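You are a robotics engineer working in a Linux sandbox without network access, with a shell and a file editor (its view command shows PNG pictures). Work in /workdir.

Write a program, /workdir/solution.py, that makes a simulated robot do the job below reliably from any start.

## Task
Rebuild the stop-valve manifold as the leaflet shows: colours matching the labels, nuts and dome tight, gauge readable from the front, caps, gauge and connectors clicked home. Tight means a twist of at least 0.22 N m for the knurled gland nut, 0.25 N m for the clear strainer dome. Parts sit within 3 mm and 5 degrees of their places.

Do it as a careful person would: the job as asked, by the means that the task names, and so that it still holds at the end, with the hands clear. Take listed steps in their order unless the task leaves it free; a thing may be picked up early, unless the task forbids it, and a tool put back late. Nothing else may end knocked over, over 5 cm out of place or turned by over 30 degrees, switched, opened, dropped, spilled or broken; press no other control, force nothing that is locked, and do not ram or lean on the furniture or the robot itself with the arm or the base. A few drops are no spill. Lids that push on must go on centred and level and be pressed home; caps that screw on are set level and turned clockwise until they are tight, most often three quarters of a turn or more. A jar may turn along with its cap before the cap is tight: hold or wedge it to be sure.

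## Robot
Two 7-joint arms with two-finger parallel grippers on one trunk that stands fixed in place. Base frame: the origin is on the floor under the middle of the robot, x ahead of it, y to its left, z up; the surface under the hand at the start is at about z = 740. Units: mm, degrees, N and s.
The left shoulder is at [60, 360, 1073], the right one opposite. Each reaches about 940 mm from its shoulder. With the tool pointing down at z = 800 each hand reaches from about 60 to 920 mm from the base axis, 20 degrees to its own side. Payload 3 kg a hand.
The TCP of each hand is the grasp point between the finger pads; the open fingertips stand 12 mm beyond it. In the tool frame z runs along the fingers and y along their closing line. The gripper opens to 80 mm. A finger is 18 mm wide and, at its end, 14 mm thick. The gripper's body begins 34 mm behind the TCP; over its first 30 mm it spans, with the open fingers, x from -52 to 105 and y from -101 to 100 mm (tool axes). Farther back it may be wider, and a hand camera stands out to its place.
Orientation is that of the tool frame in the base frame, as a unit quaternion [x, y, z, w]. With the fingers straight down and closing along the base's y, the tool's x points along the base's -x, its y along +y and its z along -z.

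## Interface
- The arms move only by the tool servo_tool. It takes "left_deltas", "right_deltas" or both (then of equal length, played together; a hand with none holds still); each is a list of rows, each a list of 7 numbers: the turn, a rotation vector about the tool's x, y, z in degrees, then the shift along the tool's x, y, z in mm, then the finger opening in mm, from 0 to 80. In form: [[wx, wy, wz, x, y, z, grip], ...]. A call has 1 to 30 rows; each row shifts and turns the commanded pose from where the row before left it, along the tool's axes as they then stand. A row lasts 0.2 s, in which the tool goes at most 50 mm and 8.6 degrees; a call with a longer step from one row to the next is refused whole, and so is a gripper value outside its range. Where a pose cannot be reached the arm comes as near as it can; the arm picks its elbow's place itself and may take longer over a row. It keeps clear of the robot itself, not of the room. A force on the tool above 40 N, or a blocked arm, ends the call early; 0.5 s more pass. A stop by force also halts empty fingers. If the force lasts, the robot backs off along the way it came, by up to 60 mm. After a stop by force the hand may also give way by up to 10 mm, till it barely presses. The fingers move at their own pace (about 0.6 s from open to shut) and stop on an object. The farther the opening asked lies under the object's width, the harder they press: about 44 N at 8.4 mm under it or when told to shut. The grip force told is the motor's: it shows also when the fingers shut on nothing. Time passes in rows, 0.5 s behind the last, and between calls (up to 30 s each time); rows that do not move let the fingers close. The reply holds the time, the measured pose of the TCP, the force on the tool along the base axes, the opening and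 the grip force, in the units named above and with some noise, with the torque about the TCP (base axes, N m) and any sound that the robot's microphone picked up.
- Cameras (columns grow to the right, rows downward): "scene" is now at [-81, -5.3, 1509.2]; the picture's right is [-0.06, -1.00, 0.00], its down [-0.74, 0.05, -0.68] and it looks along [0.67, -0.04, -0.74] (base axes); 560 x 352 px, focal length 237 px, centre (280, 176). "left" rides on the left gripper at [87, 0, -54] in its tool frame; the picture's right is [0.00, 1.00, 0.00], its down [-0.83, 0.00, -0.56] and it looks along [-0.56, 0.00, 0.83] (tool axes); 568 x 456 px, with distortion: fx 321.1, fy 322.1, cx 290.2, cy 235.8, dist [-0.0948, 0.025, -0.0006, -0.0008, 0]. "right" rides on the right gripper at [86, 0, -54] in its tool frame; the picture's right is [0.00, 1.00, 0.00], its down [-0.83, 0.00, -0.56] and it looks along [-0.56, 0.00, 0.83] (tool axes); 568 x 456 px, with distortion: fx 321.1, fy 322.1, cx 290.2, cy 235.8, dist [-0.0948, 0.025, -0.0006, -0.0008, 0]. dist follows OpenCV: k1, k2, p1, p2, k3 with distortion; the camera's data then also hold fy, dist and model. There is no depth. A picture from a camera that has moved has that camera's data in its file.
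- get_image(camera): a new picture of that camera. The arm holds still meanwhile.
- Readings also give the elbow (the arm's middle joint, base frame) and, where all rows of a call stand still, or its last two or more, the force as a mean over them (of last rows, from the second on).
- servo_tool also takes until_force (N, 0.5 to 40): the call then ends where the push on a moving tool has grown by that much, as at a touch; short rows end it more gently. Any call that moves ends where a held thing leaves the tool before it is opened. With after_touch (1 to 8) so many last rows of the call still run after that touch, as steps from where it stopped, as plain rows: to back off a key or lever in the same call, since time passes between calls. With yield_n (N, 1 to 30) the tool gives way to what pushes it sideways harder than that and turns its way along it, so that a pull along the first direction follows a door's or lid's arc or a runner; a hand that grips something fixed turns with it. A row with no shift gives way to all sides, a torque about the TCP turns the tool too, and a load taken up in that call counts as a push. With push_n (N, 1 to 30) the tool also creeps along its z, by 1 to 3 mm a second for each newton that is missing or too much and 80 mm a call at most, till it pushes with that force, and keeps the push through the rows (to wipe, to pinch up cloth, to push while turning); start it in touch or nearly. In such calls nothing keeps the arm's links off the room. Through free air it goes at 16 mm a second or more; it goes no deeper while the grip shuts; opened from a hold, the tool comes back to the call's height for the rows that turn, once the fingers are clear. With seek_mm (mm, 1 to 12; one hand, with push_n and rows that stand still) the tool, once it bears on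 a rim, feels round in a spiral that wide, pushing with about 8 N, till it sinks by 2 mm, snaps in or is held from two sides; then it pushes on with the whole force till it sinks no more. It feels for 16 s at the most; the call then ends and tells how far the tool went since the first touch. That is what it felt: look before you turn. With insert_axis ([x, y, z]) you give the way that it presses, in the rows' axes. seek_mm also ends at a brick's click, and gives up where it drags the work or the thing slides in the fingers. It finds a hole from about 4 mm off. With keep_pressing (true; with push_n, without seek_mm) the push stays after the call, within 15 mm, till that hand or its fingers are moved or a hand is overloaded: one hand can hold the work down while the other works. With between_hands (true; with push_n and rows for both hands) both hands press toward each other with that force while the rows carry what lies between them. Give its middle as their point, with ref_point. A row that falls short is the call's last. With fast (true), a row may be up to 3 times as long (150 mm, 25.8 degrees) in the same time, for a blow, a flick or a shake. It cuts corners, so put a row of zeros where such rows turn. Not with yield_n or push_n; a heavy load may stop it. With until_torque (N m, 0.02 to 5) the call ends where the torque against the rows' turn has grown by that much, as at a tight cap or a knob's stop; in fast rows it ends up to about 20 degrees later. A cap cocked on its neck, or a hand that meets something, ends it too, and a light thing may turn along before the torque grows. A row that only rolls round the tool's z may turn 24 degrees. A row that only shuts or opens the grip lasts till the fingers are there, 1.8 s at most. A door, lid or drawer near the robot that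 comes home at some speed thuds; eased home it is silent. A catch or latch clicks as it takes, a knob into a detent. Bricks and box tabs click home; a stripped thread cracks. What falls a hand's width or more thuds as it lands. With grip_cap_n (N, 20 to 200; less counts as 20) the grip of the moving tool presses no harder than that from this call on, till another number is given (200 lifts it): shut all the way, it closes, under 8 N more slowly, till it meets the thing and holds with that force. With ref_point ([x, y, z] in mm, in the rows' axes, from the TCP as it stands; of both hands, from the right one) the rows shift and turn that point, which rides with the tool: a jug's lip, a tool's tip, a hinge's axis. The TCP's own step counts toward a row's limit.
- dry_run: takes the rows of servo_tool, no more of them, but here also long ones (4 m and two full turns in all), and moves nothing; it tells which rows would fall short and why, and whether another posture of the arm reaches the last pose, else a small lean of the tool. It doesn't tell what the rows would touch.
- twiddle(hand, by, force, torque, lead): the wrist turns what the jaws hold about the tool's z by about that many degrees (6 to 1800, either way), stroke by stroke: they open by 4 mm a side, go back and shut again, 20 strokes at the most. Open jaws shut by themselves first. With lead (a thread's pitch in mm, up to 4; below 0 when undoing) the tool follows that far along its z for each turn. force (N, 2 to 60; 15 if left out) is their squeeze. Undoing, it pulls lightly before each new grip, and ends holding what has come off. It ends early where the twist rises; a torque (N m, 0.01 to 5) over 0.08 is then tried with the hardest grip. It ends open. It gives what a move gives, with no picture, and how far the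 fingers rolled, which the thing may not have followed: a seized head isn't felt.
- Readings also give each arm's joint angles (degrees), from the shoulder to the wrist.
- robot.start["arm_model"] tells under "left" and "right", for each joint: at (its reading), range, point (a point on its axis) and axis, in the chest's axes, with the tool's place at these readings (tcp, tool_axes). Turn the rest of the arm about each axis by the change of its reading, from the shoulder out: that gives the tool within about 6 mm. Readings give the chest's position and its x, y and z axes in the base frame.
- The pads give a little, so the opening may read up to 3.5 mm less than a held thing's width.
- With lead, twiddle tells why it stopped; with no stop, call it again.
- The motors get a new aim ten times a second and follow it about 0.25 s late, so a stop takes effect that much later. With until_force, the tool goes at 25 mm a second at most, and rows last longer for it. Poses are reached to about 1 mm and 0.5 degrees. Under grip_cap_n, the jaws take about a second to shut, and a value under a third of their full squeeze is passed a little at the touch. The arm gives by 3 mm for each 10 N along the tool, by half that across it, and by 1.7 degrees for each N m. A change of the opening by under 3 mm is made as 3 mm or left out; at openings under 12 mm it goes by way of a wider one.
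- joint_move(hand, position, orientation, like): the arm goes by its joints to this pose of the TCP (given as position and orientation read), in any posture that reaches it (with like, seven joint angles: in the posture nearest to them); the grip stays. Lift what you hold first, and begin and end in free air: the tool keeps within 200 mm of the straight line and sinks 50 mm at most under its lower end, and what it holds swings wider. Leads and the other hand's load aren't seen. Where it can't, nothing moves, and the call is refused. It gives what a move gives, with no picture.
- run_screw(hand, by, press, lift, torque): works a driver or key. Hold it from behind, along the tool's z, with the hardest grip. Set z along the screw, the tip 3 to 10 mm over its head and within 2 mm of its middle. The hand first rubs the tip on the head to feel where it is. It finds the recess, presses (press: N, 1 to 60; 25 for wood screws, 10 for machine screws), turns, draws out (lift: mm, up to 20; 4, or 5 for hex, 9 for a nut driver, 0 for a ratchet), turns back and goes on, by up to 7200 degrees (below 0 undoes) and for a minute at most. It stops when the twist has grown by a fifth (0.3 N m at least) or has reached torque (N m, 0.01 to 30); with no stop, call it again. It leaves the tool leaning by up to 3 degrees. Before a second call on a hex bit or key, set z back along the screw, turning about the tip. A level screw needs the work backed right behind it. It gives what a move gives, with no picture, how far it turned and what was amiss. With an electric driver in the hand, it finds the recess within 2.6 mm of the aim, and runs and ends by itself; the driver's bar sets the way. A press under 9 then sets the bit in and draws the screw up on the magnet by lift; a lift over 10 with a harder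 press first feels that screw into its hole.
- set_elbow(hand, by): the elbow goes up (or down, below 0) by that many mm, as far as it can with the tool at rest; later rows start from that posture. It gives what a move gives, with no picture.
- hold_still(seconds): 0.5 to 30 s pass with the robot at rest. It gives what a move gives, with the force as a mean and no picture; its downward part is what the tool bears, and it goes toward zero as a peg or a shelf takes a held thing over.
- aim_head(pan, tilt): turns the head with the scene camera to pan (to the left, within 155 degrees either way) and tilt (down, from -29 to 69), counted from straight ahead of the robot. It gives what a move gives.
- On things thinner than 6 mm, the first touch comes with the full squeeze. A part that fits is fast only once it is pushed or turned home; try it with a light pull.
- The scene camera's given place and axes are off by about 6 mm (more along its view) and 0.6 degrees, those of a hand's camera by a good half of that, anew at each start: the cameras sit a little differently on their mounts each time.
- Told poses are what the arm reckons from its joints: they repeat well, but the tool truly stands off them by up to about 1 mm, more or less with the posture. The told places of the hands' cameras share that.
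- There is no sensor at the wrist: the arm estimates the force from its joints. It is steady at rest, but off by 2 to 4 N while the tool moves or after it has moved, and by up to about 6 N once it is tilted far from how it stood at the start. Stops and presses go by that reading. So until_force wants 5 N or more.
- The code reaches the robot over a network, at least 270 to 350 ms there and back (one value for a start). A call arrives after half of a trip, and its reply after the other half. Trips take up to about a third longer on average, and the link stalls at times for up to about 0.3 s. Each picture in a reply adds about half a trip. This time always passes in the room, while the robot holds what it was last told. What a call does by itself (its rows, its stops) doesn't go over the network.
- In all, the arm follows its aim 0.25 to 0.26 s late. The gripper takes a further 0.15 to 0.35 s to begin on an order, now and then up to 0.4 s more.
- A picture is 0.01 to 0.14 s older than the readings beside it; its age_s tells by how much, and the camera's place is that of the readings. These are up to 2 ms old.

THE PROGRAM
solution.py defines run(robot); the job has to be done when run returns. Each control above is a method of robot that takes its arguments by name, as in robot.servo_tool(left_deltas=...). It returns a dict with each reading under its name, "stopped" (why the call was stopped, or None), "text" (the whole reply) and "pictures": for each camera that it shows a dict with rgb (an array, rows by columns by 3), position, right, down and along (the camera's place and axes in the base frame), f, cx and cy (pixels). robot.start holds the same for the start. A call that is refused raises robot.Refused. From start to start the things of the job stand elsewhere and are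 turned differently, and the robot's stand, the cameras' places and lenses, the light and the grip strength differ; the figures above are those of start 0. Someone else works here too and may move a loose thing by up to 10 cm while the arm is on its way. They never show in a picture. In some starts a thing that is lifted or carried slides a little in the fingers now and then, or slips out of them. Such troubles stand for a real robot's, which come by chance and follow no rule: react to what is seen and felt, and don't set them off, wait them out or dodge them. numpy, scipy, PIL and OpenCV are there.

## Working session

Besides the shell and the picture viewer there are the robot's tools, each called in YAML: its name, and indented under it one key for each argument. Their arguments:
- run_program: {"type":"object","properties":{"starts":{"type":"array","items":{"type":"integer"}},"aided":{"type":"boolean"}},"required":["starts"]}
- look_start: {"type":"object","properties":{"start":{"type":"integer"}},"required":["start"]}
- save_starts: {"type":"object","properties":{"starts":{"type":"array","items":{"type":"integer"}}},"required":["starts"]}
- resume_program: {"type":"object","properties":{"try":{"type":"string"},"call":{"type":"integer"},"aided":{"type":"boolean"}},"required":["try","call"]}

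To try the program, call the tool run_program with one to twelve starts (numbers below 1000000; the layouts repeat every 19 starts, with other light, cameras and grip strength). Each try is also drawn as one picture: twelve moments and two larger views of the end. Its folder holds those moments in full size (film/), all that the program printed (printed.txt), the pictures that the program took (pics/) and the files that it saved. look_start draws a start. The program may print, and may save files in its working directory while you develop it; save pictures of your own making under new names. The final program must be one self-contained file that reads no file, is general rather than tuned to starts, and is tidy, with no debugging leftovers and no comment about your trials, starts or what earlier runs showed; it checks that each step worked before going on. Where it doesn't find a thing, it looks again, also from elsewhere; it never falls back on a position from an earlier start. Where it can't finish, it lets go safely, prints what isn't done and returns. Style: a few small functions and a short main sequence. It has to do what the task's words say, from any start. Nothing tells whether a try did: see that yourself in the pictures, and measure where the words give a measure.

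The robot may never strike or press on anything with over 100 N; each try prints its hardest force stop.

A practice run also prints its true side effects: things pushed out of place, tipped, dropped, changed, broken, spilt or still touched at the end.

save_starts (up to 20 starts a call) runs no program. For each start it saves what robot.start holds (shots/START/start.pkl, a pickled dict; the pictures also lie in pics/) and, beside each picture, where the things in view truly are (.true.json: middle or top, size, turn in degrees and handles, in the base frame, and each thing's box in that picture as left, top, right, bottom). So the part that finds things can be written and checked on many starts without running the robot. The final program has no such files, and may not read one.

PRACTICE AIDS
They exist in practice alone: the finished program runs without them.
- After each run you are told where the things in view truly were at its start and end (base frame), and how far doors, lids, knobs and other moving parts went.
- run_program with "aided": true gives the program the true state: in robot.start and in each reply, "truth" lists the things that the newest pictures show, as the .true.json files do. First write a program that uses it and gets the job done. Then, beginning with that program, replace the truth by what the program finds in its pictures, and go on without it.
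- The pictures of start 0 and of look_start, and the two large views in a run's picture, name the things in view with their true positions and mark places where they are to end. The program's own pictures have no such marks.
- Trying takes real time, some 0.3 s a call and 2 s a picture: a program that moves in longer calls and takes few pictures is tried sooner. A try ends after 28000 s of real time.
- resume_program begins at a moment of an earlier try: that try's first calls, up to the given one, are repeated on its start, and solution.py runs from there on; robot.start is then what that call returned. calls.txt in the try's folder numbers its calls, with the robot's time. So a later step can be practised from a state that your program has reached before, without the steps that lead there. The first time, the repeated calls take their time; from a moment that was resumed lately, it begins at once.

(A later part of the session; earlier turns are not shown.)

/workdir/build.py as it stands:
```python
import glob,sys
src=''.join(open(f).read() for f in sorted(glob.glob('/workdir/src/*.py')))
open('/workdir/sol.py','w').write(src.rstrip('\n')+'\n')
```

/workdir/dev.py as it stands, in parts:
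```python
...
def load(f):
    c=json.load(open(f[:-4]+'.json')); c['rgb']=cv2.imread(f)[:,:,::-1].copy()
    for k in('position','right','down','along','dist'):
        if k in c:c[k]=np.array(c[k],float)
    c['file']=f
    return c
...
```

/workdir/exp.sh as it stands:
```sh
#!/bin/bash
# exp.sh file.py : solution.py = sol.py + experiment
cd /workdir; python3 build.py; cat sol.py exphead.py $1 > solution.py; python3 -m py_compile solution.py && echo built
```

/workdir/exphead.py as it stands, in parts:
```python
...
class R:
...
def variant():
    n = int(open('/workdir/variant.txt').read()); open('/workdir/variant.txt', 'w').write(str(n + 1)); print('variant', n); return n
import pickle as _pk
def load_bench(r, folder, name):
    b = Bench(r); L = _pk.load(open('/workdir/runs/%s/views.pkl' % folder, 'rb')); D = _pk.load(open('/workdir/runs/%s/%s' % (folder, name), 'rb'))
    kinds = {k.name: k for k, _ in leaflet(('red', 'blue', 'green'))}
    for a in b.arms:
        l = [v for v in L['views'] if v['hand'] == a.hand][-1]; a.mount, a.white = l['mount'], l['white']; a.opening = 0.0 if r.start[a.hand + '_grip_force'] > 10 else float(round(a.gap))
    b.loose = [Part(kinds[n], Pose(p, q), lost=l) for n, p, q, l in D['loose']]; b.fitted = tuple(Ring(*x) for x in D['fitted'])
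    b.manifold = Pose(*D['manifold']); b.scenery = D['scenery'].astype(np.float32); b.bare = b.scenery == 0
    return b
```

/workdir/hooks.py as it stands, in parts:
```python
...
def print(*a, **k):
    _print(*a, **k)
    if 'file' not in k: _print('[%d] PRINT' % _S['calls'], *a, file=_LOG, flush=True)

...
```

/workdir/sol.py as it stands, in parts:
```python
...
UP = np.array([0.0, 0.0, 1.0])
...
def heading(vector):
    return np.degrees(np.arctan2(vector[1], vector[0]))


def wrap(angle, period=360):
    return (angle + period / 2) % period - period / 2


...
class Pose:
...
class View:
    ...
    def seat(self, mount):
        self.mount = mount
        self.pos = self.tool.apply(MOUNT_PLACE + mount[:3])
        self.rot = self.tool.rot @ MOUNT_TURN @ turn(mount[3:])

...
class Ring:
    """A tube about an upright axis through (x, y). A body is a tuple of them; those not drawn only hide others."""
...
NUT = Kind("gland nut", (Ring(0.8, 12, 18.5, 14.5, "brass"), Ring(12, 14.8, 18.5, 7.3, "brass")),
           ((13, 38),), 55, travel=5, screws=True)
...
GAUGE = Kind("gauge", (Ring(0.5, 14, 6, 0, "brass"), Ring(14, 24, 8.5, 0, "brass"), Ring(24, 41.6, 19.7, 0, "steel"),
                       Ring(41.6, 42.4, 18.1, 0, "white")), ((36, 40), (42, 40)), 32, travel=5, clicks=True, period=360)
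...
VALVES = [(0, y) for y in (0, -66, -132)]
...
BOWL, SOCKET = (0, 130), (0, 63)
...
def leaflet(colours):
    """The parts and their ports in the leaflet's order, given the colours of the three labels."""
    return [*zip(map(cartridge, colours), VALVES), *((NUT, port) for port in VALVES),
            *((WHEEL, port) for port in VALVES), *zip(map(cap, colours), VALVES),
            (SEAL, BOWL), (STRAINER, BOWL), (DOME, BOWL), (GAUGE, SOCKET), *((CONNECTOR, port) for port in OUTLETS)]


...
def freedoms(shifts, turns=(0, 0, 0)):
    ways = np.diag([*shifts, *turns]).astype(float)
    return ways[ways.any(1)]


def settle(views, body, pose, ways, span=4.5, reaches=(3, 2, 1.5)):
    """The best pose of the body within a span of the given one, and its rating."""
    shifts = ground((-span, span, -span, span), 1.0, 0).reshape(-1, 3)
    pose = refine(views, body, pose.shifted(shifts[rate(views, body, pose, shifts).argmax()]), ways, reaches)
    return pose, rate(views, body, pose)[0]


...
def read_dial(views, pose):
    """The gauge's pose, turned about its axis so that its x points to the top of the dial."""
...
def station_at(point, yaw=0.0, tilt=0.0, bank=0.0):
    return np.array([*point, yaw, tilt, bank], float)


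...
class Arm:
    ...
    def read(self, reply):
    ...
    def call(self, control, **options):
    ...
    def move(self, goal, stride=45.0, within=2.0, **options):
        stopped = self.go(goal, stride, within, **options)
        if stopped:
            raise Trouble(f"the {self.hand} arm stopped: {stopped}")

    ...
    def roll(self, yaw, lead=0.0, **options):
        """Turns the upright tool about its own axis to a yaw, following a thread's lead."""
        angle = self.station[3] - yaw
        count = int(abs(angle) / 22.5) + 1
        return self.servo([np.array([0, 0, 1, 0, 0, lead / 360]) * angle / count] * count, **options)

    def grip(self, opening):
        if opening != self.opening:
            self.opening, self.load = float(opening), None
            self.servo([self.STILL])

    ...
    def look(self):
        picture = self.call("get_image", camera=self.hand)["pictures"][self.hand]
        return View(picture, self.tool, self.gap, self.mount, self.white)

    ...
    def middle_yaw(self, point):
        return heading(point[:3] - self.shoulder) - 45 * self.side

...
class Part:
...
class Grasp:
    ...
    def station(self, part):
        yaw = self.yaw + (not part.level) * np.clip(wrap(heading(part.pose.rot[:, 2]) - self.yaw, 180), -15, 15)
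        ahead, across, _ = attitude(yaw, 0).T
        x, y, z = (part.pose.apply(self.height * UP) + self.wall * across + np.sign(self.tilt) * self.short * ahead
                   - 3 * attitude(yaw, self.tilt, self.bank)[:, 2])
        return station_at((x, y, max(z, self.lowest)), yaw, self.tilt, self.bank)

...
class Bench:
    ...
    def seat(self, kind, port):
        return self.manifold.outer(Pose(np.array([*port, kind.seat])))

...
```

```bash
cd /workdir && python3 - <<'E'
s=open('exphead.py').read()
s=s[:s.index('import pickle as _pk')]+'''import pickle as _pk
def load_bench(r, folder, call):
    """The bench as it was at the last take_stock up to a call."""
    b = Bench(r); S = _pk.load(open('/workdir/runs/%s/states.pkl' % folder, 'rb')); D = S[max(c for c in S if c <= call)]
    kinds = {k.name: k for k, _ in leaflet(('red', 'blue', 'green'))}
    for a, l in zip(b.arms, D['arms']):
        a.mount, a.white, a.shunned, a.goal = l['mount'], l['white'], l['shunned'], l['goal']; a.opening = l['opening'] if call in S else 0.0 if r.start[a.hand + '_grip_force'] > 10 else float(round(a.gap))
    b.loose = [Part(kinds[n], Pose(p, q), l, sq, se) for n, p, q, l, sq, se in D['loose']]; b.fitted = tuple(Ring(*x) for x in D['fitted'])
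    sc, bare = _pk.load(open('/workdir/runs/%s/scenery.pkl' % folder, 'rb'))
    b.manifold = Pose(*D['manifold']); b.scenery = sc.astype(np.float32); b.bare = np.unpackbits(bare)[:sc.size].reshape(sc.shape) > 0; b.shifted = D['shifted']
    b.steps = [(kinds[n], p) for n, p in D['steps']]; b.step = D['step']
    return b
'''
open('exphead.py','w').write(s)
E
echo 0 > variant.txt
cat > e12.py <<'E'
def run(robot):
    r=R(robot); r.quiet=True; n=variant()
    T=lambda a: r.last[a.hand+'_ft_torque'][2]
    if n==0:
        b=load_bench(r,'049_start6',147); a=b.arms[0]
        point=b.seat(NUT,VALVES[0]).pos+17.5*UP; point[:2]=a.station[:2]; start=station_at(point,a.middle_yaw(point)+120)
        for k in range(7):
            a.grip(48); a.roll(start[3]); a.move(start,5,within=1.5,until_force=12); a.grip(0); out=[T(a)]
            if k in (0,1,5,6):
                s=a.roll(start[3]-240,lead=2,until_torque=(0.15,0.22,0,0,0,0.3,0.3)[k]); out+=[round(start[3]-a.station[3]),bool(s),T(a)]
                if k<2: a.roll(start[3]-240,lead=2); out+=[T(a)]
            else:
                for j in range(1,7): a.roll(start[3]-40*j,lead=2); out.append(T(a))
            print(k,out,'grip',r.last['left_grip_force'],a.gap,r.last['left_force'])
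    else:
        b=load_bench(r,'049_start6',521); a=b.arms[1]
        def dial():
            v=a.look(); p,_=settle([v],GAUGE.body,b.seat(GAUGE,SOCKET),freedoms((3,3,0)),3.5)
            x=r.last; return round(wrap(heading(read_dial([v],p).rot[:,0])-heading(b.manifold.rot[:,0])),1),[t['yaw'] for t in x['truth'] if 'gauge' in t['name'] or 'brass man' in t['name']]
        print('start',dial(),a.station)
        for d in (3,3,3,3,-6,-6,-6,-6):
            s=a.roll(a.station[3]+d,until_torque=0.25); t=T(a); print(d,round(a.station[3],1),bool(s),t,dial())
E
./exp.sh e12.py
```

```text
built
```

resume_program:
  try: "049_start6"
  call: 147
  aided: true

```text
start 6: the program ran to its end; ended at 379 s after 53 calls; force stops 0; side effects: manifold nut is still touched; picture: runs/050_start6/film.png
truly, at the start (base frame, mm): red valve cartridge middle [919.0, 285.0, 767.0], turned -143.0 degrees; black handwheel middle [658.0, -227.0, 746.0], turned 101.0 degrees; blue valve cartridge middle [444.0, 112.0, 767.0], turned -140.0 degrees; black handwheel middle [524.0, -239.0, 746.0], turned 126.0 degrees; green valve cartridge middle [848.0, -116.0, 767.0], turned 105.0 degrees; black handwheel middle [498.0, -33.0, 746.0], turned -93.0 degrees; orange sealing ring middle [795.0, -220.0, 744.0], turned -177.0 degrees; gauze strainer middle [852.0, 213.0, 768.0], turned 141.0 degrees; knurled gland nut middle [510.0, 257.0, 747.0], turned -107.0 degrees; red index cap middle [571.0, 139.0, 747.0], turned -107.0 degrees; white hose connector middle [789.0, 71.0, 771.0], turned -90.0 degrees; knurled gland nut middle [604.0, 279.0, 747.0], turned -69.0 degrees; blue index cap middle [561.0, -44.0, 747.0], turned -97.0 degrees; white hose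 connector middle [789.0, 21.0, 771.0], turned -90.0 degrees; knurled gland nut middle [717.0, 293.0, 747.0], turned -113.0 degrees; green index cap middle [513.0, 110.0, 747.0], turned -76.0 degrees
truly, at the end (base frame, mm): red valve cartridge middle [701.0, 38.0, 813.0], turned -47.0 degrees; black handwheel middle [658.0, -227.0, 746.0], turned 101.0 degrees; blue valve cartridge middle [701.0, -28.0, 813.0], turned -156.0 degrees; black handwheel middle [524.0, -239.0, 746.0], turned 126.0 degrees; green valve cartridge middle [701.0, -94.0, 813.0], turned 165.0 degrees; black handwheel middle [498.0, -33.0, 746.0], turned -93.0 degrees; orange sealing ring middle [795.0, -220.0, 744.0], turned -177.0 degrees; gauze strainer middle [852.0, 213.0, 768.0], turned 141.0 degrees; knurled gland nut middle [701.0, 38.0, 806.0], turned -17.0 degrees; red index cap middle [571.0, 139.0, 747.0], turned -107.0 degrees; white hose connector middle [789.0, 71.0, 771.0], turned -90.0 degrees; knurled gland nut middle [604.0, 279.0, 747.0], turned -69.0 degrees; blue index cap middle [561.0, -44.0, 747.0], turned -97.0 degrees; white hose connector middle [789.0, 21.0, 771.0], turned -90.0 degrees; knurled gland nut middle [717.0, 293.0, 747.0], turned -113.0 degrees; green index cap middle [513.0, 110.0, 747.0], turned -76.0 degrees
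variant 0
0 [0.13, 138, True, 0.06, 0.03] grip 24.0 0.0 [-1.0, 0.5, -0.1]
1 [0.23, 241, False, 0.12, 0.13] grip 25.2 0.0 [0.1, 0.3, 0.2]
2 [0.22, 0.35, 0.18, -0.1, -0.03, 0.22, 0.24] grip 23.5 0.0 [0.6, -0.5, -0.1]
3 [-0.09, 0.32, 0.21, 0.15, 0.07, 0.1, 0.19] grip 25.6 0.0 [0.2, 0.7, -0.4]
4 [0.1, 0.03, 0.09, 0.24, 0.05, 0.07, 0.2] grip 26.1 0.0 [0.1, -0.2, -0.3]
5 [0.19, 241, False, 0.14] grip 22.5 0.0 [-0.3, 1.4, -0.2]
6 [0.12, 240, False, 0.21] grip 25.4 0.0 [-0.1, 0.2, 1.4]
```

resume_program:
  try: "049_start6"
  call: 521
  aided: true

```text
start 6: the program ran to its end; ended at 1189 s after 17 calls; force stops 0; side effects: manifold gauge is still touched; manifold dome is still touched; picture: runs/051_start6/film.png
truly, at the start (base frame, mm): red valve cartridge middle [919.0, 285.0, 767.0], turned -143.0 degrees; black handwheel middle [658.0, -227.0, 746.0], turned 101.0 degrees; blue valve cartridge middle [444.0, 112.0, 767.0], turned -140.0 degrees; black handwheel middle [524.0, -239.0, 746.0], turned 126.0 degrees; green valve cartridge middle [848.0, -116.0, 767.0], turned 105.0 degrees; black handwheel middle [498.0, -33.0, 746.0], turned -93.0 degrees; orange sealing ring middle [795.0, -220.0, 744.0], turned -177.0 degrees; gauze strainer middle [852.0, 213.0, 768.0], turned 141.0 degrees; knurled gland nut middle [510.0, 257.0, 747.0], turned -107.0 degrees; red index cap middle [571.0, 139.0, 747.0], turned -107.0 degrees; white hose connector middle [789.0, 71.0, 771.0], turned -90.0 degrees; knurled gland nut middle [604.0, 279.0, 747.0], turned -69.0 degrees; blue index cap middle [561.0, -44.0, 747.0], turned -97.0 degrees; white hose connector middle [789.0, 21.0, 771.0], turned -90.0 degrees; knurled gland nut middle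 [717.0, 293.0, 747.0], turned -113.0 degrees; green index cap middle [513.0, 110.0, 747.0], turned -76.0 degrees
truly, at the end (base frame, mm): red valve cartridge middle [698.0, 39.0, 813.0], turned -48.0 degrees; black handwheel middle [696.0, -93.0, 826.0], turned 134.0 degrees; black handwheel middle [697.0, -27.0, 826.0], turned 134.0 degrees; black handwheel middle [698.0, 39.0, 826.0], turned -91.0 degrees; orange sealing ring middle [699.0, 169.0, 790.0], turned -130.0 degrees; gauze strainer middle [700.0, 169.0, 814.0], turned 141.0 degrees; knurled gland nut middle [698.0, 39.0, 803.0], turned -156.0 degrees; red index cap middle [698.0, 39.0, 839.0], turned -104.0 degrees; white hose connector middle [789.0, 71.0, 771.0], turned -90.0 degrees; knurled gland nut middle [697.0, -27.0, 803.0], turned -107.0 degrees; white hose connector middle [789.0, 21.0, 771.0], turned -90.0 degrees; knurled gland nut middle [696.0, -93.0, 803.0], turned -100.0 degrees; green index cap middle [696.0, -93.0, 839.0], turned -90.0 degrees; clear strainer dome middle [699.0, 169.0, 821.0], turned -141.0 degrees; pressure gauge middle [698.0, 102.0, 793.0], turned -94.0 degrees; brass manifold middle [668.0, 39.0, 773.0], turned -91.0 degrees
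variant 1
start (np.float64(2.0), []) [696.4  101.4  814.8   28.03   2.14   0.89]
3 30.4 False 0.04 (np.float64(1.0), [])
3 31.8 True 0.24 (np.float64(-1.0), [])
3 32.3 True 0.26 (np.float64(0.0), [])
3 33.2 True 0.07 (np.float64(0.0), [])
-6 31.6 True 0.07 (np.float64(-1.0), [])
-6 30.7 True 0.02 (np.float64(-2.0), [])
-6 29.8 True 0.04 (np.float64(-2.0), [])
-6 29.0 True -0.21 (np.float64(-3.0), [])
```

```bash
cd /workdir && ls && wc -l src/*.py && cat src/f_arm.py
```

```text
__pycache__
a.txt
b.txt
ba.py
benches
build.py
c1.py
c2.py
c3.py
c4.py
c5.py
chk.py
cols.pkl
crop.py
data.py
deta.pkl
detb.pkl
dev.py
dev.sh
e1.py
e10.py
e11.py
e12.py
e2.py
e3.py
e4.py
e5.py
e6.py
e7.py
e8.py
e9.py
ed.py
exp.sh
exphead.py
fin.py
fitdims.py
gal.py
h1.py
harness.py
hooks.py
k1.py
k10.py
k11.py
k12.py
k2.py
k3.py
k4.py
k5.py
k6.py
k7.py
k8.py
k8a.txt
k8b.txt
k9.py
k9a.txt
lg.sh
lib.py
m1.py
m2.py
m3.py
m4.py
means.pkl
mock.py
mont.py
mounts.pkl
mounts2.pkl
pics
runs
shades.pkl
shots
sol.py
solution.py
src
src_v1
st.py
st2.py
start0
t1.py
t2.py
t3.py
t30.py
t31.py
t32.py
t33.py
t34.py
t35.py
t36.py
t37.py
t38.py
t4.py
t40.py
t41.py
t42.py
t43.py
t44.py
t45.py
t46.py
t47.py
t48.py
t49.py
t5.py
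t50.py
t51.py
t52.py
t53.py
t6.py
tab.py
truths.pkl
v1.py
v2.py
variant.txt
  101 src/a_head.py
  162 src/b_view.py
  183 src/c_shapes.py
  102 src/d_match.py
   52 src/d_search.py
  120 src/e_room.py
  220 src/f_arm.py
  227 src/g_plan.py
  172 src/h_bench.py
  280 src/i_job.py
 1619 total


# ---------------------------------------------------------------- arms
# A station is a pose of the tool: x, y, z, yaw, tilt, bank. Its yaw is not wrapped, so the wrist stays in its range.

class Trouble(Exception):
    """A step did not work."""


class Stuck(Trouble):
    """A step did not work, and trying again will not help."""


def tool_at(station):
    return Pose(station[:3], attitude(*station[3:]))


def station_at(point, yaw=0.0, tilt=0.0, bank=0.0):
    return np.array([*point, yaw, tilt, bank], float)


def raised(station, rise):
    return station + (0, 0, rise, 0, 0, 0)


def slant(tilt, bank):
    """What it costs that the tool is not upright."""
    return abs(tilt) / 12 + abs(bank) / 3


def between(start, goal, stride):
    count = int(max(norm((goal - start)[:3]) / stride, norm((goal - start)[3:]) / 7.5)) + 1
    return np.linspace(start, goal, count + 1)[1:]


class Arm:
    STILL = [0] * 6
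    BALL = np.array([(0, 0, -1), *(attitude(yaw, tilt)[:, 2] for tilt in (40, 75) for yaw in range(0, 360, 40))])

    def __init__(self, robot, hand):
        self.robot, self.hand, self.side = robot, hand, 1 if hand == "left" else -1
        self.shoulder = np.array([60, 360 * self.side, 1073])
        self.rest = station_at((380, 540 * self.side, 1060))
        self.opening, self.mount, self.white, self.clicked = 80.0, np.zeros(6), None, False
        self.load = self.grasp = self.held = None
        self.goal, self.shunned = self.rest, np.zeros((0, 6))
        self.read(robot.start)

    def read(self, reply):
        self.tool = Pose(np.array(reply[f"{self.hand}_position"], float),
                         Rotation.from_quat(reply[f"{self.hand}_orientation"]).as_matrix())
        self.gap, self.joints = reply[f"{self.hand}_finger_gap"], reply[f"{self.hand}_joint angles"]
        middle, rot = self.middle_yaw(self.tool.pos), self.tool.rot
        self.station = station_at(self.tool.pos, middle + wrap(heading(-rot[:, 0]) - middle),
                                  np.degrees(np.arcsin(-rot[2, 0])), heading(-rot[2, :0:-1]))
        if self.load:
            self.load.pose = self.tool.outer(self.held)
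            if "left the tool" in (reply["stopped"] or "") or self.gap < 2:
                self.load = None
                raise Trouble("it slipped out of the fingers")

    def call(self, control, **options):
        try:
            reply = getattr(self.robot, control)(**options)
        except self.robot.Refused as refusal:
            raise Trouble(f"{control} was refused: {refusal}")
        self.clicked |= any(line.startswith("heard") and ("snap" in line or "click" in line)
                            for line in reply["text"].splitlines())
        return reply

    def servo(self, rows, **options):
        """Plays rows of turn and shift; returns why it stopped short, if it did."""
        reply = self.call("servo_tool", **{f"{self.hand}_deltas": [[*map(float, row), self.opening] for row in rows]},
                          **options)
        self.read(reply)
        return reply["stopped"]

    def follow(self, stations, **options):
        tools = [self.tool, *map(tool_at, stations)]
        steps = [before.inner(after) for before, after in zip(tools, tools[1:])]
        rows = [[*Rotation.from_matrix(step.rot).as_rotvec(degrees=True), *step.pos] for step in steps]
        return self.servo(rows + [self.STILL], **options)

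    def go(self, goal, stride=45.0, within=2.0, **options):
        """Goes straight to a station; returns why it stopped short, if it did."""
        for _ in range(3 + len(between(self.station, goal, stride)) // 29):
            stopped = self.follow(between(self.station, goal, stride)[:29], **options)
            if stopped or norm((self.station - goal) * (1, 1, 1, 1.5, 1.5, 1.5)) < within:
                return stopped
        return "out of reach"

    def move(self, goal, stride=45.0, within=2.0, **options):
        stopped = self.go(goal, stride, within, **options)
        if stopped:
            raise Trouble(f"the {self.hand} arm stopped: {stopped}")

    def sink(self, station, force):
        """Goes down slowly till it pushes with a force; it aims past the station, as the arm gives up and outward."""
        goal = raised(station, -1 - 0.7 * force)
        goal[:2] += 0.1 * (force - 6) * unit((self.shoulder - goal[:3])[:2])
        self.follow(between(self.station, goal, max(1.4, norm(self.station - goal) / 28)), until_force=force)

    def roll(self, yaw, lead=0.0, **options):
        """Turns the upright tool about its own axis to a yaw, following a thread's lead."""
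        angle = self.station[3] - yaw
        count = int(abs(angle) / 22.5) + 1
        return self.servo([np.array([0, 0, 1, 0, 0, lead / 360]) * angle / count] * count, **options)

    def grip(self, opening):
        if opening != self.opening:
            self.opening, self.load = float(opening), None
            self.servo([self.STILL])

    def resists(self):
        """Whether the held part stays where it is under a light pull."""
        return bool(self.go(raised(self.station, 14), 1.5, until_force=9))

    def release(self):
        if self.opening == 0 and self.gap > 2:
            self.grip(self.gap + 10)

    def withdraw(self):
        self.release()
        self.go(raised(self.station, 55), 20, within=12)

    def look(self):
        picture = self.call("get_image", camera=self.hand)["pictures"][self.hand]
        return View(picture, self.tool, self.gap, self.mount, self.white)

    @property
    def twisted(self):
        """Whether the elbow has wandered far from its place on top."""
        return abs(self.joints[2]) > 55

    def untwist(self):
        self.read(self.call("joint_move", hand=self.hand, position=self.rest[:3].tolist(), orientation=[0, 1, 0, 0],
                            like=[0, 0, 0, 120, 0, 60, 0]))

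    def middle_yaw(self, point):
        return heading(point[:3] - self.shoulder) - 45 * self.side

    def yaws(self, point, first=0.0, period=15):
        """The yaws, a period apart, that the wrist can take at a point."""
        middle = self.middle_yaw(point)
        yaws = middle + wrap(np.arange(first, first + 359, period) - middle)
        return yaws[np.abs(yaws - middle) < 152]

    def limb(self, tool):
        """The last joint, the wrist and the way from there to the elbow, with the elbow on top."""
        along = tool.rot[:, 2]
        last = tool.pos - 207 * along
        out = last - self.shoulder
        wrist = last - 88 * unit(out - along * (out @ along))
        span, back = norm(self.shoulder - wrist), unit(self.shoulder - wrist)
        bend = np.arccos(min(1, (392 ** 2 + span ** 2 - 326 ** 2) / (2 * 392 * span)))
        return last, wrist, np.cos(bend) * back + np.sin(bend) * unit(UP - back * back[2])

    def slack(self, station):
        """How many millimetres or degrees the arm is from the ends of its reach and the wrist's ranges."""
        tool = tool_at(station)
        last, wrist, forearm = self.limb(tool)
        span, back, inward = norm(wrist - self.shoulder), unit(forearm + 0.21 * UP), unit(wrist - last)
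        bend = heading((-back @ tool.rot[:, 2], back @ inward))
        spin = heading((back + max(0, 0.35 - back @ inward) * inward) @ tool.rot)
        nominal = self.middle_yaw(station) - station[3]
        roll = nominal + wrap(-spin - 45 * self.side - nominal)
        return min(719 - span, span - 230, 280 + self.side * station[1], 154 - abs(roll), bend + 8)

    def points(self, station, opening):
        """Points on the hand and on the underside of the wrist and the forearm."""
        tool = tool_at(station)
        last, wrist, forearm = self.limb(tool)
        across = unit(np.array([forearm[1], -forearm[0], 0]))
        balls = [(tool.apply((0, 0, -z)), 46) for z in (130, 160, 185)] + [((last + wrist) / 2, 54), (last, 54)]
        balls += [(wrist + side * across + far * forearm, 54) for side in (-50, 0, 50) for far in (0, 50, 100, 150)]
        return np.concatenate([tool.apply(hand_points(opening)), *(centre + radius * self.BALL for centre, radius in balls)])

    def strain(self, station, opening, space):
        """What a station costs: little when it is upright, well within reach, clear of things and free of troubles."""
        slack = min(self.slack(station), self.slack(raised(station, 60)))
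        if slack < 1:
            return np.inf
        twist = wrap(station[3] - heading(station[:3] - self.shoulder))
        troubles = np.exp(-np.square((self.shunned - station) / (50, 50, 1000, 25, 12, 12)).sum(1)).sum()
        return (space.crowding(self.points(station, opening)) + 8 * troubles
                + slant(*station[4:]) + 12 / (slack + 2) + abs(twist) / 150)

    def route(self, goal):
        """Stations that lead to the goal; a strained arm draws in and rights the hand before it turns it."""
        if min(map(self.slack, between(self.station, goal, 30))) > min(20, self.slack(self.station), self.slack(goal)) - 1:
            return np.array([self.station, goal])
        drawn = [station_at(end[:3], end[3]) for end in (self.station, goal)]
        for end in drawn:
            reach = (end[:3] - self.shoulder)[:2]
            end[:2] = self.shoulder[:2] + unit(reach) * min(norm(reach), 590)
        return np.array([self.station, *drawn, goal])

    def travel(self, goal, space):
        """Rises, crosses clear of everything, and comes down on the goal."""
        self.goal, route = goal, self.route(goal)
        load = self.held.apply(shell(self.load.kind.body, 6)) if self.load else np.zeros((0, 3))
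        stations = [route[0], *np.concatenate([between(a, b, 12) for a, b in zip(route, route[1:])])]
        route[:, 2] = np.maximum(route[:, 2], max(
            station[2] + space.shortfall(np.concatenate([self.points(station, round(self.gap)), tool_at(station).apply(load)]))
            for station in stations))
        for station in (*route, goal):
            if norm(station - self.station) > 3:
                self.move(station, 25 if self.load else 45, within=8)

    def viewpoints(self, point, space):
        """Stations, spread round a point, from which the camera looks down on it."""
        stations = []
        for yaw in self.middle_yaw(point) + np.arange(-130, 131, 32.5):
            for slope in (15, 28, 42):
                rot = attitude(yaw, slope - 34)
                station = station_at(point - rot @ (MOUNT_PLACE + 250 * MOUNT_TURN[:, 2]), yaw, slope - 34)
                if self.slack(station) > 8 and space.crowding(self.points(station, 80)) == 0:
                    stations.append(station)
                    break
        return stations[::(1 + (len(stations) > 4)) * (1 if self.station[3] < self.middle_yaw(point) else -1)]
```

```bash
cd /workdir && cat src/i_job.py
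```

```text
# ---------------------------------------------------------------- handling a part

def approach(bench, part, grasp):
    """Comes down on a part, checking its place on the way."""
    arm, space, views = grasp.arm, bench.space(), []
    bench.park(arm)
    part.lost = True
    arm.travel(raised(grasp.station(part), 110), space)
    arm.grip(grasp.opening)
    for rise in (110, 42, 0):
        if views:
            arm.move(raised(grasp.station(part), rise), 12 if rise else 4, until_force=9)
        views.append(arm.look())
        seen, _ = part.observed(views, 6.5 if rise > 100 else 1.5)
        if rate(views[-1:], seen.visible, seen.pose)[0] > bench.SEEN:
            part.pose = seen.pose
        elif rise and not bench.space(part).hides(part.middle, views[-1].pos):
            raise Trouble("it is not where it was seen")


def pick(bench, part, grasp):
    arm = grasp.arm
    approach(bench, part, grasp)
    arm.grip(0)
    if abs(arm.gap + 1.1 - grasp.width) > 2:
        raise Trouble("the fingers missed it")
    arm.load, arm.grasp, arm.held = part, grasp, grasp.held(part, arm.station)
    arm.clicked, part.searches = False, 0


def rake(bench, part, hook, end):
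    """Draws the ring out of a corner, with the shut fingertips in its hole."""
    approach(bench, part, hook)
    start = hook.arm.station
    hook.arm.go(end.station(part), 4, until_force=10)
    part.pose, part.lost = part.pose.shifted(0.85 * (hook.arm.station - start)[:3]), False
    hook.arm.withdraw()


def in_hand(kind, held, view):
    """The pose of a held part to the tool, corrected if the view shows that it has slid or turned."""
    pose, slides = view.tool.outer(held), np.arange(-12, 3.1, 0.5)[:, None] * UP
    x, y, z = view.tool.rot.T
    ways = np.array([np.r_[3 * x, 0, 0, 0], np.r_[3 * z, 0, 0, 0], np.r_[0, 0, 0, 4 * y]])
    slid = refine([view], kind.body, pose.shifted(slides[rate([view], kind.body, pose, slides).argmax()]), ways, (5, 3, 2))
    before, after = (rate([view], kind.body, pose)[0] for pose in (pose, slid))
    if after > max(Bench.SEEN, 1.25 * before):
        pose = slid
    elif before < Bench.SEEN / 2:
        raise Trouble("it sits askew in the fingers")
    return view.tool.inner(read_dial([view], pose) if kind == GAUGE else pose)


def set_down(bench, arm):
    """Puts the held part on a clearing, upright if the wrist can do that."""
    part, space = arm.load, bench.space()
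    _, station = cheapest(restings(arm.grasp, part.kind, arm.held, bench.clearings(part), space))
    if station is None:
        raise Trouble("there is no room to put it down")
    arm.travel(raised(station, 20), space)
    arm.go(raised(station, -2.5), 1.5, until_force=6)
    arm.withdraw()
    if part.pose.lean < 4:
        part.pose, part.lost, part.square = Pose(np.r_[part.pose.pos[:2], TABLE], part.pose.plumbed().rot), False, True


def line_up(bench, arm, port):
    """Brings the held part just over its port by sight. Returns the station that would seat it."""
    kind, space = arm.load.kind, bench.space()
    clear = bench.mouth(port) - kind.seat
    _, yaw = seating(arm.grasp, kind, arm.held, bench.seat(kind, port), space)
    if yaw is None:
        raise Trouble("the hand cannot bring it to its port")
    station = holding(arm.held, bench.seat(kind, port).pos, yaw)
    arm.travel(raised(station, clear + 70), space)
    views = [arm.look()]
    arm.move(raised(station, clear + 28), 20, until_force=12)
    views.append(arm.look())
    if not kind.wall:
        arm.held = in_hand(kind, arm.held, views[-1])
    bench.sight(port, [view.without(view.tool.outer(arm.held).apply(shell(kind.body, 6))) for view in views])
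    seat = bench.seat(kind, port)
    spin = heading(tool_at(station).outer(arm.held).rot[:, 0]) - heading(seat.rot[:, 0])
    station = holding(arm.held, seat.pos, yaw - (wrap(spin, kind.period) if kind.period else 0))
    for rise in (14, 5):
        arm.move(raised(station, clear + rise), 6)
    return station


def insert(bench, arm, port):
    """Lowers the held part into its port, feeling for the hole where it meets the rim."""
    kind = arm.load.kind
    for _ in range(2):
        station = line_up(bench, arm, port)
        arm.sink(station, 6)
        for _ in range(2):
            if arm.station[2] - station[2] > kind.travel + 2.5:
                arm.servo([arm.STILL] * 5, push_n=10, seek_mm=4, insert_axis=(-arm.tool.rot[2]).tolist())
        if arm.station[2] - station[2] < kind.travel + 3.5 or arm.clicked or arm.resists():
            return
    raise Trouble("it does not go into its port")


def press(bench, arm, port):
    """Presses the held part down its port. Returns whether it clicked."""
    if not arm.clicked:
        arm.sink(raised(arm.station, bench.seat(arm.load.kind, port).pos[2] - arm.load.pose.pos[2]), 28)
    return arm.clicked


def screw(bench, arm, port):
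    """Turns the held nut or dome on, stroke by stroke. Returns whether it came tight."""
    kind = arm.load.kind
    height, width = kind.grips[0]
    point = bench.seat(kind, port).pos + (height + 4.5) * UP
    start = station_at(point, arm.middle_yaw(point) + 120)
    turned = stops = 0
    while turned < 1700:
        arm.grip(width + 10)
        arm.roll(start[3])
        arm.move(start, 5, within=1.5, until_force=12)
        arm.grip(0)
        if abs(arm.gap + 1.1 - width) > 2.5:
            raise Trouble("the fingers do not hold it")
        stops = stops + 1 if arm.roll(start[3] - 240, lead=2, until_torque=0.4) else 0
        turned += start[3] - arm.station[3]
        if stops >= (2 if turned > 1000 else 4):
            return True
    return False


def coax(bench, part, port):
    """Pushes down the ring that sticks on its neck; if it hangs on the rim, presses it level and slides it off."""
    space, seat = bench.space(part), bench.seat(SEAL, port)
    hung = part.pose.lean > 13 or bench.rise(part, port) > 13
    opening, top = 27 if hung else 2 * SEAL.wall, seat.pos + (SEAL.travel + SEAL.height + 12) * UP
    offset = (seat.pos - part.middle) * (1, 1, 0)
    way = unit(offset - 30 * part.pose.rot[:, 2] * (1, 1, 0))
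    options = [(arm, station_at(top, yaw)) for arm in bench.arms for yaw in arm.yaws(top, heading(way) + 90, 20)]
    _, (arm, station) = cheapest((arm.strain(station, opening, space) + 20 * abs(tool_at(station).rot[:, 0] @ way),
                                  (arm, station)) for arm, station in options)
    bench.park(arm)
    part.lost = True
    arm.travel(raised(station, 30), space)
    arm.grip(opening)
    arm.sink(raised(station, -SEAL.travel), 8 if hung else 12)
    if hung:
        slide = [np.r_[0, 0, 0, 0.4 * way @ arm.tool.rot]] * int(min(norm(offset) + 3, 10) / 0.4)
        arm.servo([arm.STILL] * 5 + slide, push_n=8)
    arm.withdraw()
    inspect(bench, arm, part, port)


def inspect(bench, arm, part, port):
    """Looks where a part that was let go on its port has come to rest."""
    pose = bench.seen_on(part.kind, port, [arm.look()])
    if pose:
        part.pose, part.lost = pose, False


def secure(bench, arm, port, caught):
    """Drives home the held part that sits on its port, and lets go. Returns whether it is home."""
    part, kind = arm.load, arm.load.kind
    if kind.clicks or kind.screws:
        home = screw(bench, arm, port) if kind.screws else press(bench, arm, port) or caught
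        arm.withdraw()
        return home
    arm.withdraw()
    inspect(bench, arm, part, port)
    return False


# ---------------------------------------------------------------- the job

def free_hands(bench):
    """Puts down what a hand still holds after a trouble."""
    for arm in bench.arms:
        if arm.load:
            set_down(bench, arm)
        arm.release()


def take_stock(bench, kind, port):
    """Looks again for the manifold if it has moved, and for lost parts; more often for those of the kind wanted."""
    if bench.shifted:
        bench.park()
        bench.find_manifold(Focus(sum(bench.sweep().values(), [])))
    for part in bench.loose:
        if part.lost and part.searches < (3 if part.kind == kind else 1):
            bench.search(part, port if part.kind == kind else None)


def carry_out(bench, move, port):
    """Takes a part to a clearing or to its port. Returns whether it is home."""
    arm, on_port = move.grasp.arm, bench.rise(move.part, port) < 25
    pick(bench, move.part, move.grasp)
    if on_port and arm.resists():
        return secure(bench, arm, port, caught=True)
    if not move.direct:
        set_down(bench, arm)
        return False
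    insert(bench, arm, port)
    return secure(bench, arm, port, caught=False)


def advance(bench, kind, port):
    """Makes one move toward filling a port. Returns the part once it is home."""
    parts = [part for part in bench.loose if part.kind == kind]
    known = [part for part in parts if not part.lost]
    placed = [part for part in known if bench.rise(part, port) < 25]
    if placed and bench.rise(placed[0], port) < 3 and not (kind.clicks or kind.screws):
        return placed[0]
    if placed and kind.wall:
        return coax(bench, placed[0], port)
    move = plan(bench, placed or known, port)
    cornered = kind.wall and known and not placed and known[0].level and move.awkward and move.part in (None, known[0])
    hooks = cornered and raking(bench, known[0])
    if hooks:
        return rake(bench, known[0], *hooks)
    if move.part:
        return move.part if carry_out(bench, move, port) else None
    for part in parts:
        part.lost = True
    raise (Trouble if any(part.searches < 3 for part in parts) else Stuck)("none is seen where a hand can take it")


def fit(bench, kind, port):
    """Does one step of the leaflet, recovering from troubles; returns whether its part is home."""
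    for _ in range(14):
        try:
            free_hands(bench)
            take_stock(bench, kind, port)
            part = advance(bench, kind, port)
        except Trouble as trouble:
            print(f"{kind.name}: {trouble}")
            if isinstance(trouble, Stuck):
                break
            for arm in bench.arms:
                arm.shunned = np.vstack([arm.shunned, arm.goal])
            continue
        if part:
            bench.loose.remove(part)
            bench.fitted += seated(kind, port)
            return True
    return False


def get_bearings(bench):
    """Surveys the bench, from other places too if need be; returns whether the manifold was found."""
    for rows in ((410, 700), (470, 650)):
        try:
            bench.survey(bench.sweep(*rows))
            return True
        except Trouble as trouble:
            print(trouble)
    return False


def stand_clear(bench):
    for _ in range(3):
        try:
            free_hands(bench)
            return bench.park()
        except Trouble as trouble:
            print(trouble)


def run(robot):
    bench = Bench(robot)
    if not get_bearings(bench):
        print("Not done: the whole job")
        return
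    unfinished = set()
    for kind, port in bench.steps:
        if port in unfinished or not fit(bench, kind, port):
            unfinished.add(port)
            print(f"Not done: {kind.name}")
    stand_clear(bench)
```

```bash
cd /workdir && cat src/h_bench.py src/a_head.py
```

```text
# ---------------------------------------------------------------- what is known of the bench

class Bench:
    SEEN = 0.2  # the rating from which a thing counts as seen

    def __init__(self, robot):
        self.arms = Arm(robot, "left"), Arm(robot, "right")
        self.loose, self.fitted, self.scenery = [], (), painted([])
        self.manifold, self.shifted = None, False

    def sweep(self, near=410, far=700):
        """Pictures of the whole bench from above, in two rows by each hand."""
        views = {}
        for arm in self.arms:
            arm.move(raised(arm.station, max(0, 1030 - arm.station[2])), within=8)
            arm.move(arm.rest, within=8)
        for arm in self.arms:
            arm.grip(80)
            views[arm] = []
            for x, y in [(near, y) for y in range(350, -1, -70)] + [(far, y) for y in range(0, 351, 70)]:
                arm.move(station_at((x, arm.side * y, 1030)), within=4)
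                views[arm].append(arm.look())
            arm.move(arm.rest, within=8)
        return views

    def survey(self, by_arm):
        """Seats the cameras, then finds the manifold, its labels, the parts and the heights of all else."""
        for arm, views in by_arm.items():
            arm.mount, arm.white = calibrate(views), paper_white(views)
            for view in views:
                view.white = arm.white
        focus = Focus(sum(by_arm.values(), []))
        self.find_manifold(focus)
        self.steps = leaflet(read_labels(focus.views, self.manifold))
        kinds = [kind for kind, _ in self.steps]
        for kind in dict.fromkeys(kinds):
            found = self.find(kind, focus, [standing(kind)], kinds.count(kind))
            self.loose += found + [Part(kind, self.manifold, lost=True) for _ in range(kinds.count(kind) - len(found))]
        self.chart(relief(focus.views), leaflets(focus.views, self.manifold.pos[0] + 145))

    def chart(self, heights, boards):
        """Keeps the heights of what is neither manifold nor part, and where the table is bare."""
        self.bare = np.abs(heights - TABLE) < 6
        heights = filled(heights, heights > 0)
        heights[cv2.dilate(painted([self.manifold.apply(CASTING)]), disc(6)) + cv2.dilate(boards, disc(24)) > 0] = 0
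        heights[(cv2.dilate(boards, np.ones((25, 71))) > 0) & (heights < TABLE + 45)] = 0
        for part in self.known():
            near = cv2.dilate(painted([part.points()]), disc(16)) > 0
            heights[near] = np.minimum(heights[near], TABLE + 21 * part.sunk)
        self.scenery = np.maximum(heights * (heights > TABLE + 10), boards)

    def known(self):
        return [part for part in self.loose if not part.lost]

    def space(self, *without):
        clouds = [self.manifold.apply(points) for points in (CASTING, shell(PORTS + self.fitted, 1.4))]
        return Space(painted(clouds + [part.points() for part in self.known() if part not in without]), self.scenery)

    def clearings(self, part):
        """Three spots of bare table within both arms' reach, the roomiest first."""
        room = CELL * ndimage.distance_transform_edt(self.space(part).heights == 0)
        firm = ndimage.uniform_filter(self.bare.astype(float), 25) > 0.9
        spots = ground((380, 560, -140, 140), 20, TABLE).reshape(-1, 3)
        worth = np.minimum(room[cells_of(spots)], 100) * firm[cells_of(spots)] - norm(spots - part.middle, axis=1) / 30
        chosen = []
        for spot in spots[np.argsort(-worth)[:np.sum(worth > 0.5 * worth.max())]]:
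            chosen += [spot] * all(norm(spot - other) >= 80 for other in chosen)
        return chosen[:3]

    def park(self, but=None):
        """Brings the arms to rest in a good posture; one may stay out if its posture is good."""
        for arm in self.arms:
            if (arm is not but or arm.twisted) and norm(arm.station - arm.rest) > 10:
                arm.travel(arm.rest, self.space())
            if arm.twisted:
                arm.untwist()

    # ------------------------------------------------------------ the manifold

    def seat(self, kind, port):
        return self.manifold.outer(Pose(np.array([*port, kind.seat])))

    def rise(self, part, port):
        """How far a part sits above its seat; infinite if it is not on the port."""
        offset = self.seat(part.kind, port).local(part.pose.pos)
        reach, lean = (8, 45) if part.kind.wall else (5, 12)
        return offset[2] if norm(offset[:2]) < reach and part.pose.lean < lean else np.inf

    def mouth(self, port):
        """The height of what stands highest on a port."""
        return max(ring.top for ring in PORTS + self.fitted if (ring.x, ring.y) == port)

    def find_manifold(self, focus):
        body, ways = PORTS + self.fitted, freedoms((8, 8, 2), (0, 0, 3))
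        poses = focus.proposals(body, [Pose(TABLE * UP, turn([0, 0, yaw])) for yaw in range(-24, 25, 3)], 3)
        pose, rating = max((settle(best_views(focus.views, pose.pos), body, pose, ways) for pose in poses),
                           key=lambda pair: pair[1])
        if rating < 1.5 * self.SEEN:
            raise Trouble("the manifold was not found")
        self.manifold, self.shifted = pose, False

    def sight(self, port, views, cover=()):
        """Corrects the manifold's pose from near views of a port."""
        body = tuple(replace(ring, drawn=ring.drawn and np.hypot(ring.x - port[0], ring.y - port[1]) < 100)
                     for ring in PORTS + self.fitted) + hiding(cover)
        pose, rating = settle(views, body, self.manifold, freedoms((5, 5, 2 * (len(views) > 1)), (0, 0, 0.7)), 6.5)
        if rating < 0.7 * self.SEEN:
            self.shifted = True
            raise Trouble("the manifold is not where it was seen")
        self.manifold = pose

    def seen_on(self, kind, port, views):
        """The pose in which views show a part on its port, or None."""
        body, rises = seated(kind, port), np.arange(-3, 25, 0.5)
        self.sight(port, views, body)
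        seat = self.seat(kind, port)
        ratings = rate(views, body + hiding(PORTS + self.fitted), self.manifold, rises[:, None] * UP)
        pose, rating = seat.shifted(rises[ratings.argmax()] * UP), ratings.max()
        if kind.wall:
            pose, rating = max((pose, rating), cocked(views, seat), key=lambda pair: pair[1])
        return pose if rating > 1.4 * self.SEEN else None

    # ------------------------------------------------------------ finding parts

    def find(self, kind, focus, groups, count):
        """Up to so many parts of a kind that rest on something and are not within a known thing."""
        found, space, square = [], self.space(), len(groups) == 1
        floors = np.maximum(cv2.dilate(space.heights, disc(16)), TABLE + 7 * square)
        for poses in groups:
            for pose in focus.proposals(Part(kind, poses[0]).visible, poses, count + (7 if square else 3), floors):
                part = Part(kind, pose, square=square)
                part, rating = part.observed(best_views(focus.views, part.middle), reaches=(5, 3, 2, 1.5))
                points = part.points()
                heights, cells = points[:, 2], cells_of(points)
                buried = np.mean((heights < np.maximum(space.things[cells], TABLE) - 4)[heights < part.middle[2]])
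                if rating > self.SEEN and buried < 0.4 and np.min(heights - np.maximum(space.heights[cells], TABLE)) < 12:
                    found.append((rating, part))
        return [part for _, part in sorted(found, key=lambda pair: -pair[0])[:count]]

    def look_round(self, point):
        """Views of a point from several sides."""
        space, views = self.space(), []
        arm = max(self.arms, key=lambda arm: (len(arm.viewpoints(point, space)), arm.side * point[1]))
        for station in arm.viewpoints(point, space):
            self.park(arm)
            arm.travel(station, space)
            arm.grip(80)
            views.append(arm.look())
        return views

    def find_near(self, kind, port, point):
        """The pose of a part that lies round a point or on its port there, or None."""
        views = self.look_round(np.r_[point[:2], TABLE + 15])
        if len(views) < 2:
            return None
        near_port = port and norm((self.seat(kind, port).pos - point)[:2]) < 60
        pose = near_port and self.seen_on(kind, port, views)
        area = np.repeat(np.round(point[:2]), 2) + (-160, 160, -160, 160)
        return pose or next((part.pose for part in self.find(kind, Focus(views, area), fallen(kind), 1)), None)

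    def search(self, part, port):
        """Looks for a lost part round where it was last, then all over the bench."""
        part.searches += 1
        pose = self.find_near(part.kind, port, part.middle)
        if not pose:
            self.park()
            for guess in self.find(part.kind, Focus(sum(self.sweep().values(), [])), fallen(part.kind), 1):
                pose = self.find_near(part.kind, port, guess.middle) or guess.pose
        if pose:
            part.pose, part.lost, part.square = pose, False, False
"""Rebuilds the stop-valve manifold: finds the parts with the hand cameras and fits them in the leaflet's order."""
import itertools
from dataclasses import dataclass, field, replace
from functools import cache, cached_property, lru_cache

import cv2
import numpy as np
from numpy.linalg import norm
from scipy import ndimage
from scipy.optimize import least_squares
from scipy.spatial.distance import cdist
from scipy.spatial.transform import Rotation

TABLE = 740.0
UP = np.array([0.0, 0.0, 1.0])
MOUNT_PLACE = np.array([86.8, 0.0, -53.6])
MOUNT_TURN = Rotation.from_euler("xyz", [-34.27, 0, 90], degrees=True).as_matrix()
AREA = (260, 1100, -600, 600)
CELL = 2.0


def unit(v):
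    return v / (norm(v, axis=-1, keepdims=True) + 1e-12)


def turn(vector):
    """The matrix of a rotation vector in degrees."""
    return Rotation.from_rotvec(vector, degrees=True).as_matrix()


def heading(vector):
    return np.degrees(np.arctan2(vector[1], vector[0]))


def wrap(angle, period=360):
    return (angle + period / 2) % period - period / 2


def attitude(yaw, tilt, bank=0.0):
    """The tool pointing down, banked about its x, tilted so that its camera sinks, then turned about the vertical."""
    (cy, ct, cb), (sy, st, sb) = np.cos(np.radians([yaw, tilt, bank])), np.sin(np.radians([yaw, tilt, bank]))
    unbanked = np.array([[-cy * ct, -sy, cy * st], [-sy * ct, cy, sy * st], [-st, 0, -ct]])
    return unbanked @ np.array([[1, 0, 0], [0, cb, -sb], [0, sb, cb]])


def sample(image, pixels):
    """Bilinear samples of an image at an array of pixel positions."""
    flat = pixels.reshape(-1, 2).astype(np.float32)
    flat = np.resize(flat, (-(-len(flat) // 512), 512, 2))
    values = cv2.remap(image, flat, None, cv2.INTER_LINEAR, borderMode=cv2.BORDER_REPLICATE)
    return values.reshape(-1, *image.shape[2:])[:pixels.size // 2].reshape(pixels.shape[:-1] + image.shape[2:])


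def ground(area, cell, height):
    """The middles of a level grid's cells; rows run along x."""
    x, y = (np.arange(low + cell / 2, high, cell) for low, high in (area[:2], area[2:]))
    return np.stack(np.broadcast_arrays(x[:, None], y, height), -1)


def box(low, high, spacing):
    """Points on the faces of a box."""
    axes = [np.linspace(a, b, int(np.ceil(abs(b - a) / spacing)) + 1) for a, b in zip(low, high)]
    points = np.stack(np.meshgrid(*axes), -1).reshape(-1, 3)
    return points[np.any((points == low) | (points == high), 1)]


@dataclass
class Pose:
    pos: np.ndarray
    rot: np.ndarray = field(default_factory=lambda: np.eye(3))

    @property
    def lean(self):
        return np.degrees(np.arccos(np.clip(self.rot[2, 2], -1, 1)))

    def apply(self, points):
        return self.pos + np.asarray(points, float) @ self.rot.T

    def local(self, points):
        return (points - self.pos) @ self.rot

    def outer(self, pose):
        """A pose given in this one's axes, in the base frame."""
        return Pose(self.apply(pose.pos), self.rot @ pose.rot)

    def inner(self, pose):
        """A pose given in the base frame, in this one's axes."""
        return Pose(self.local(pose.pos), self.rot.T @ pose.rot)

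    def shifted(self, shift):
        return Pose(self.pos + shift, self.rot)

    def moved(self, step, pivot):
        """Turned by the rotation vector step[3:] about one of its own points, and shifted by step[:3]."""
        rot = turn(step[3:]) @ self.rot
        return Pose(self.apply(pivot) + step[:3] - rot @ pivot, rot)

    def plumbed(self):
        """With its axis, which is nearly plumb, made wholly so."""
        return Pose(self.pos, turn(np.degrees(np.cross(self.rot[:, 2], UP * self.rot[2, 2]))) @ self.rot)
```

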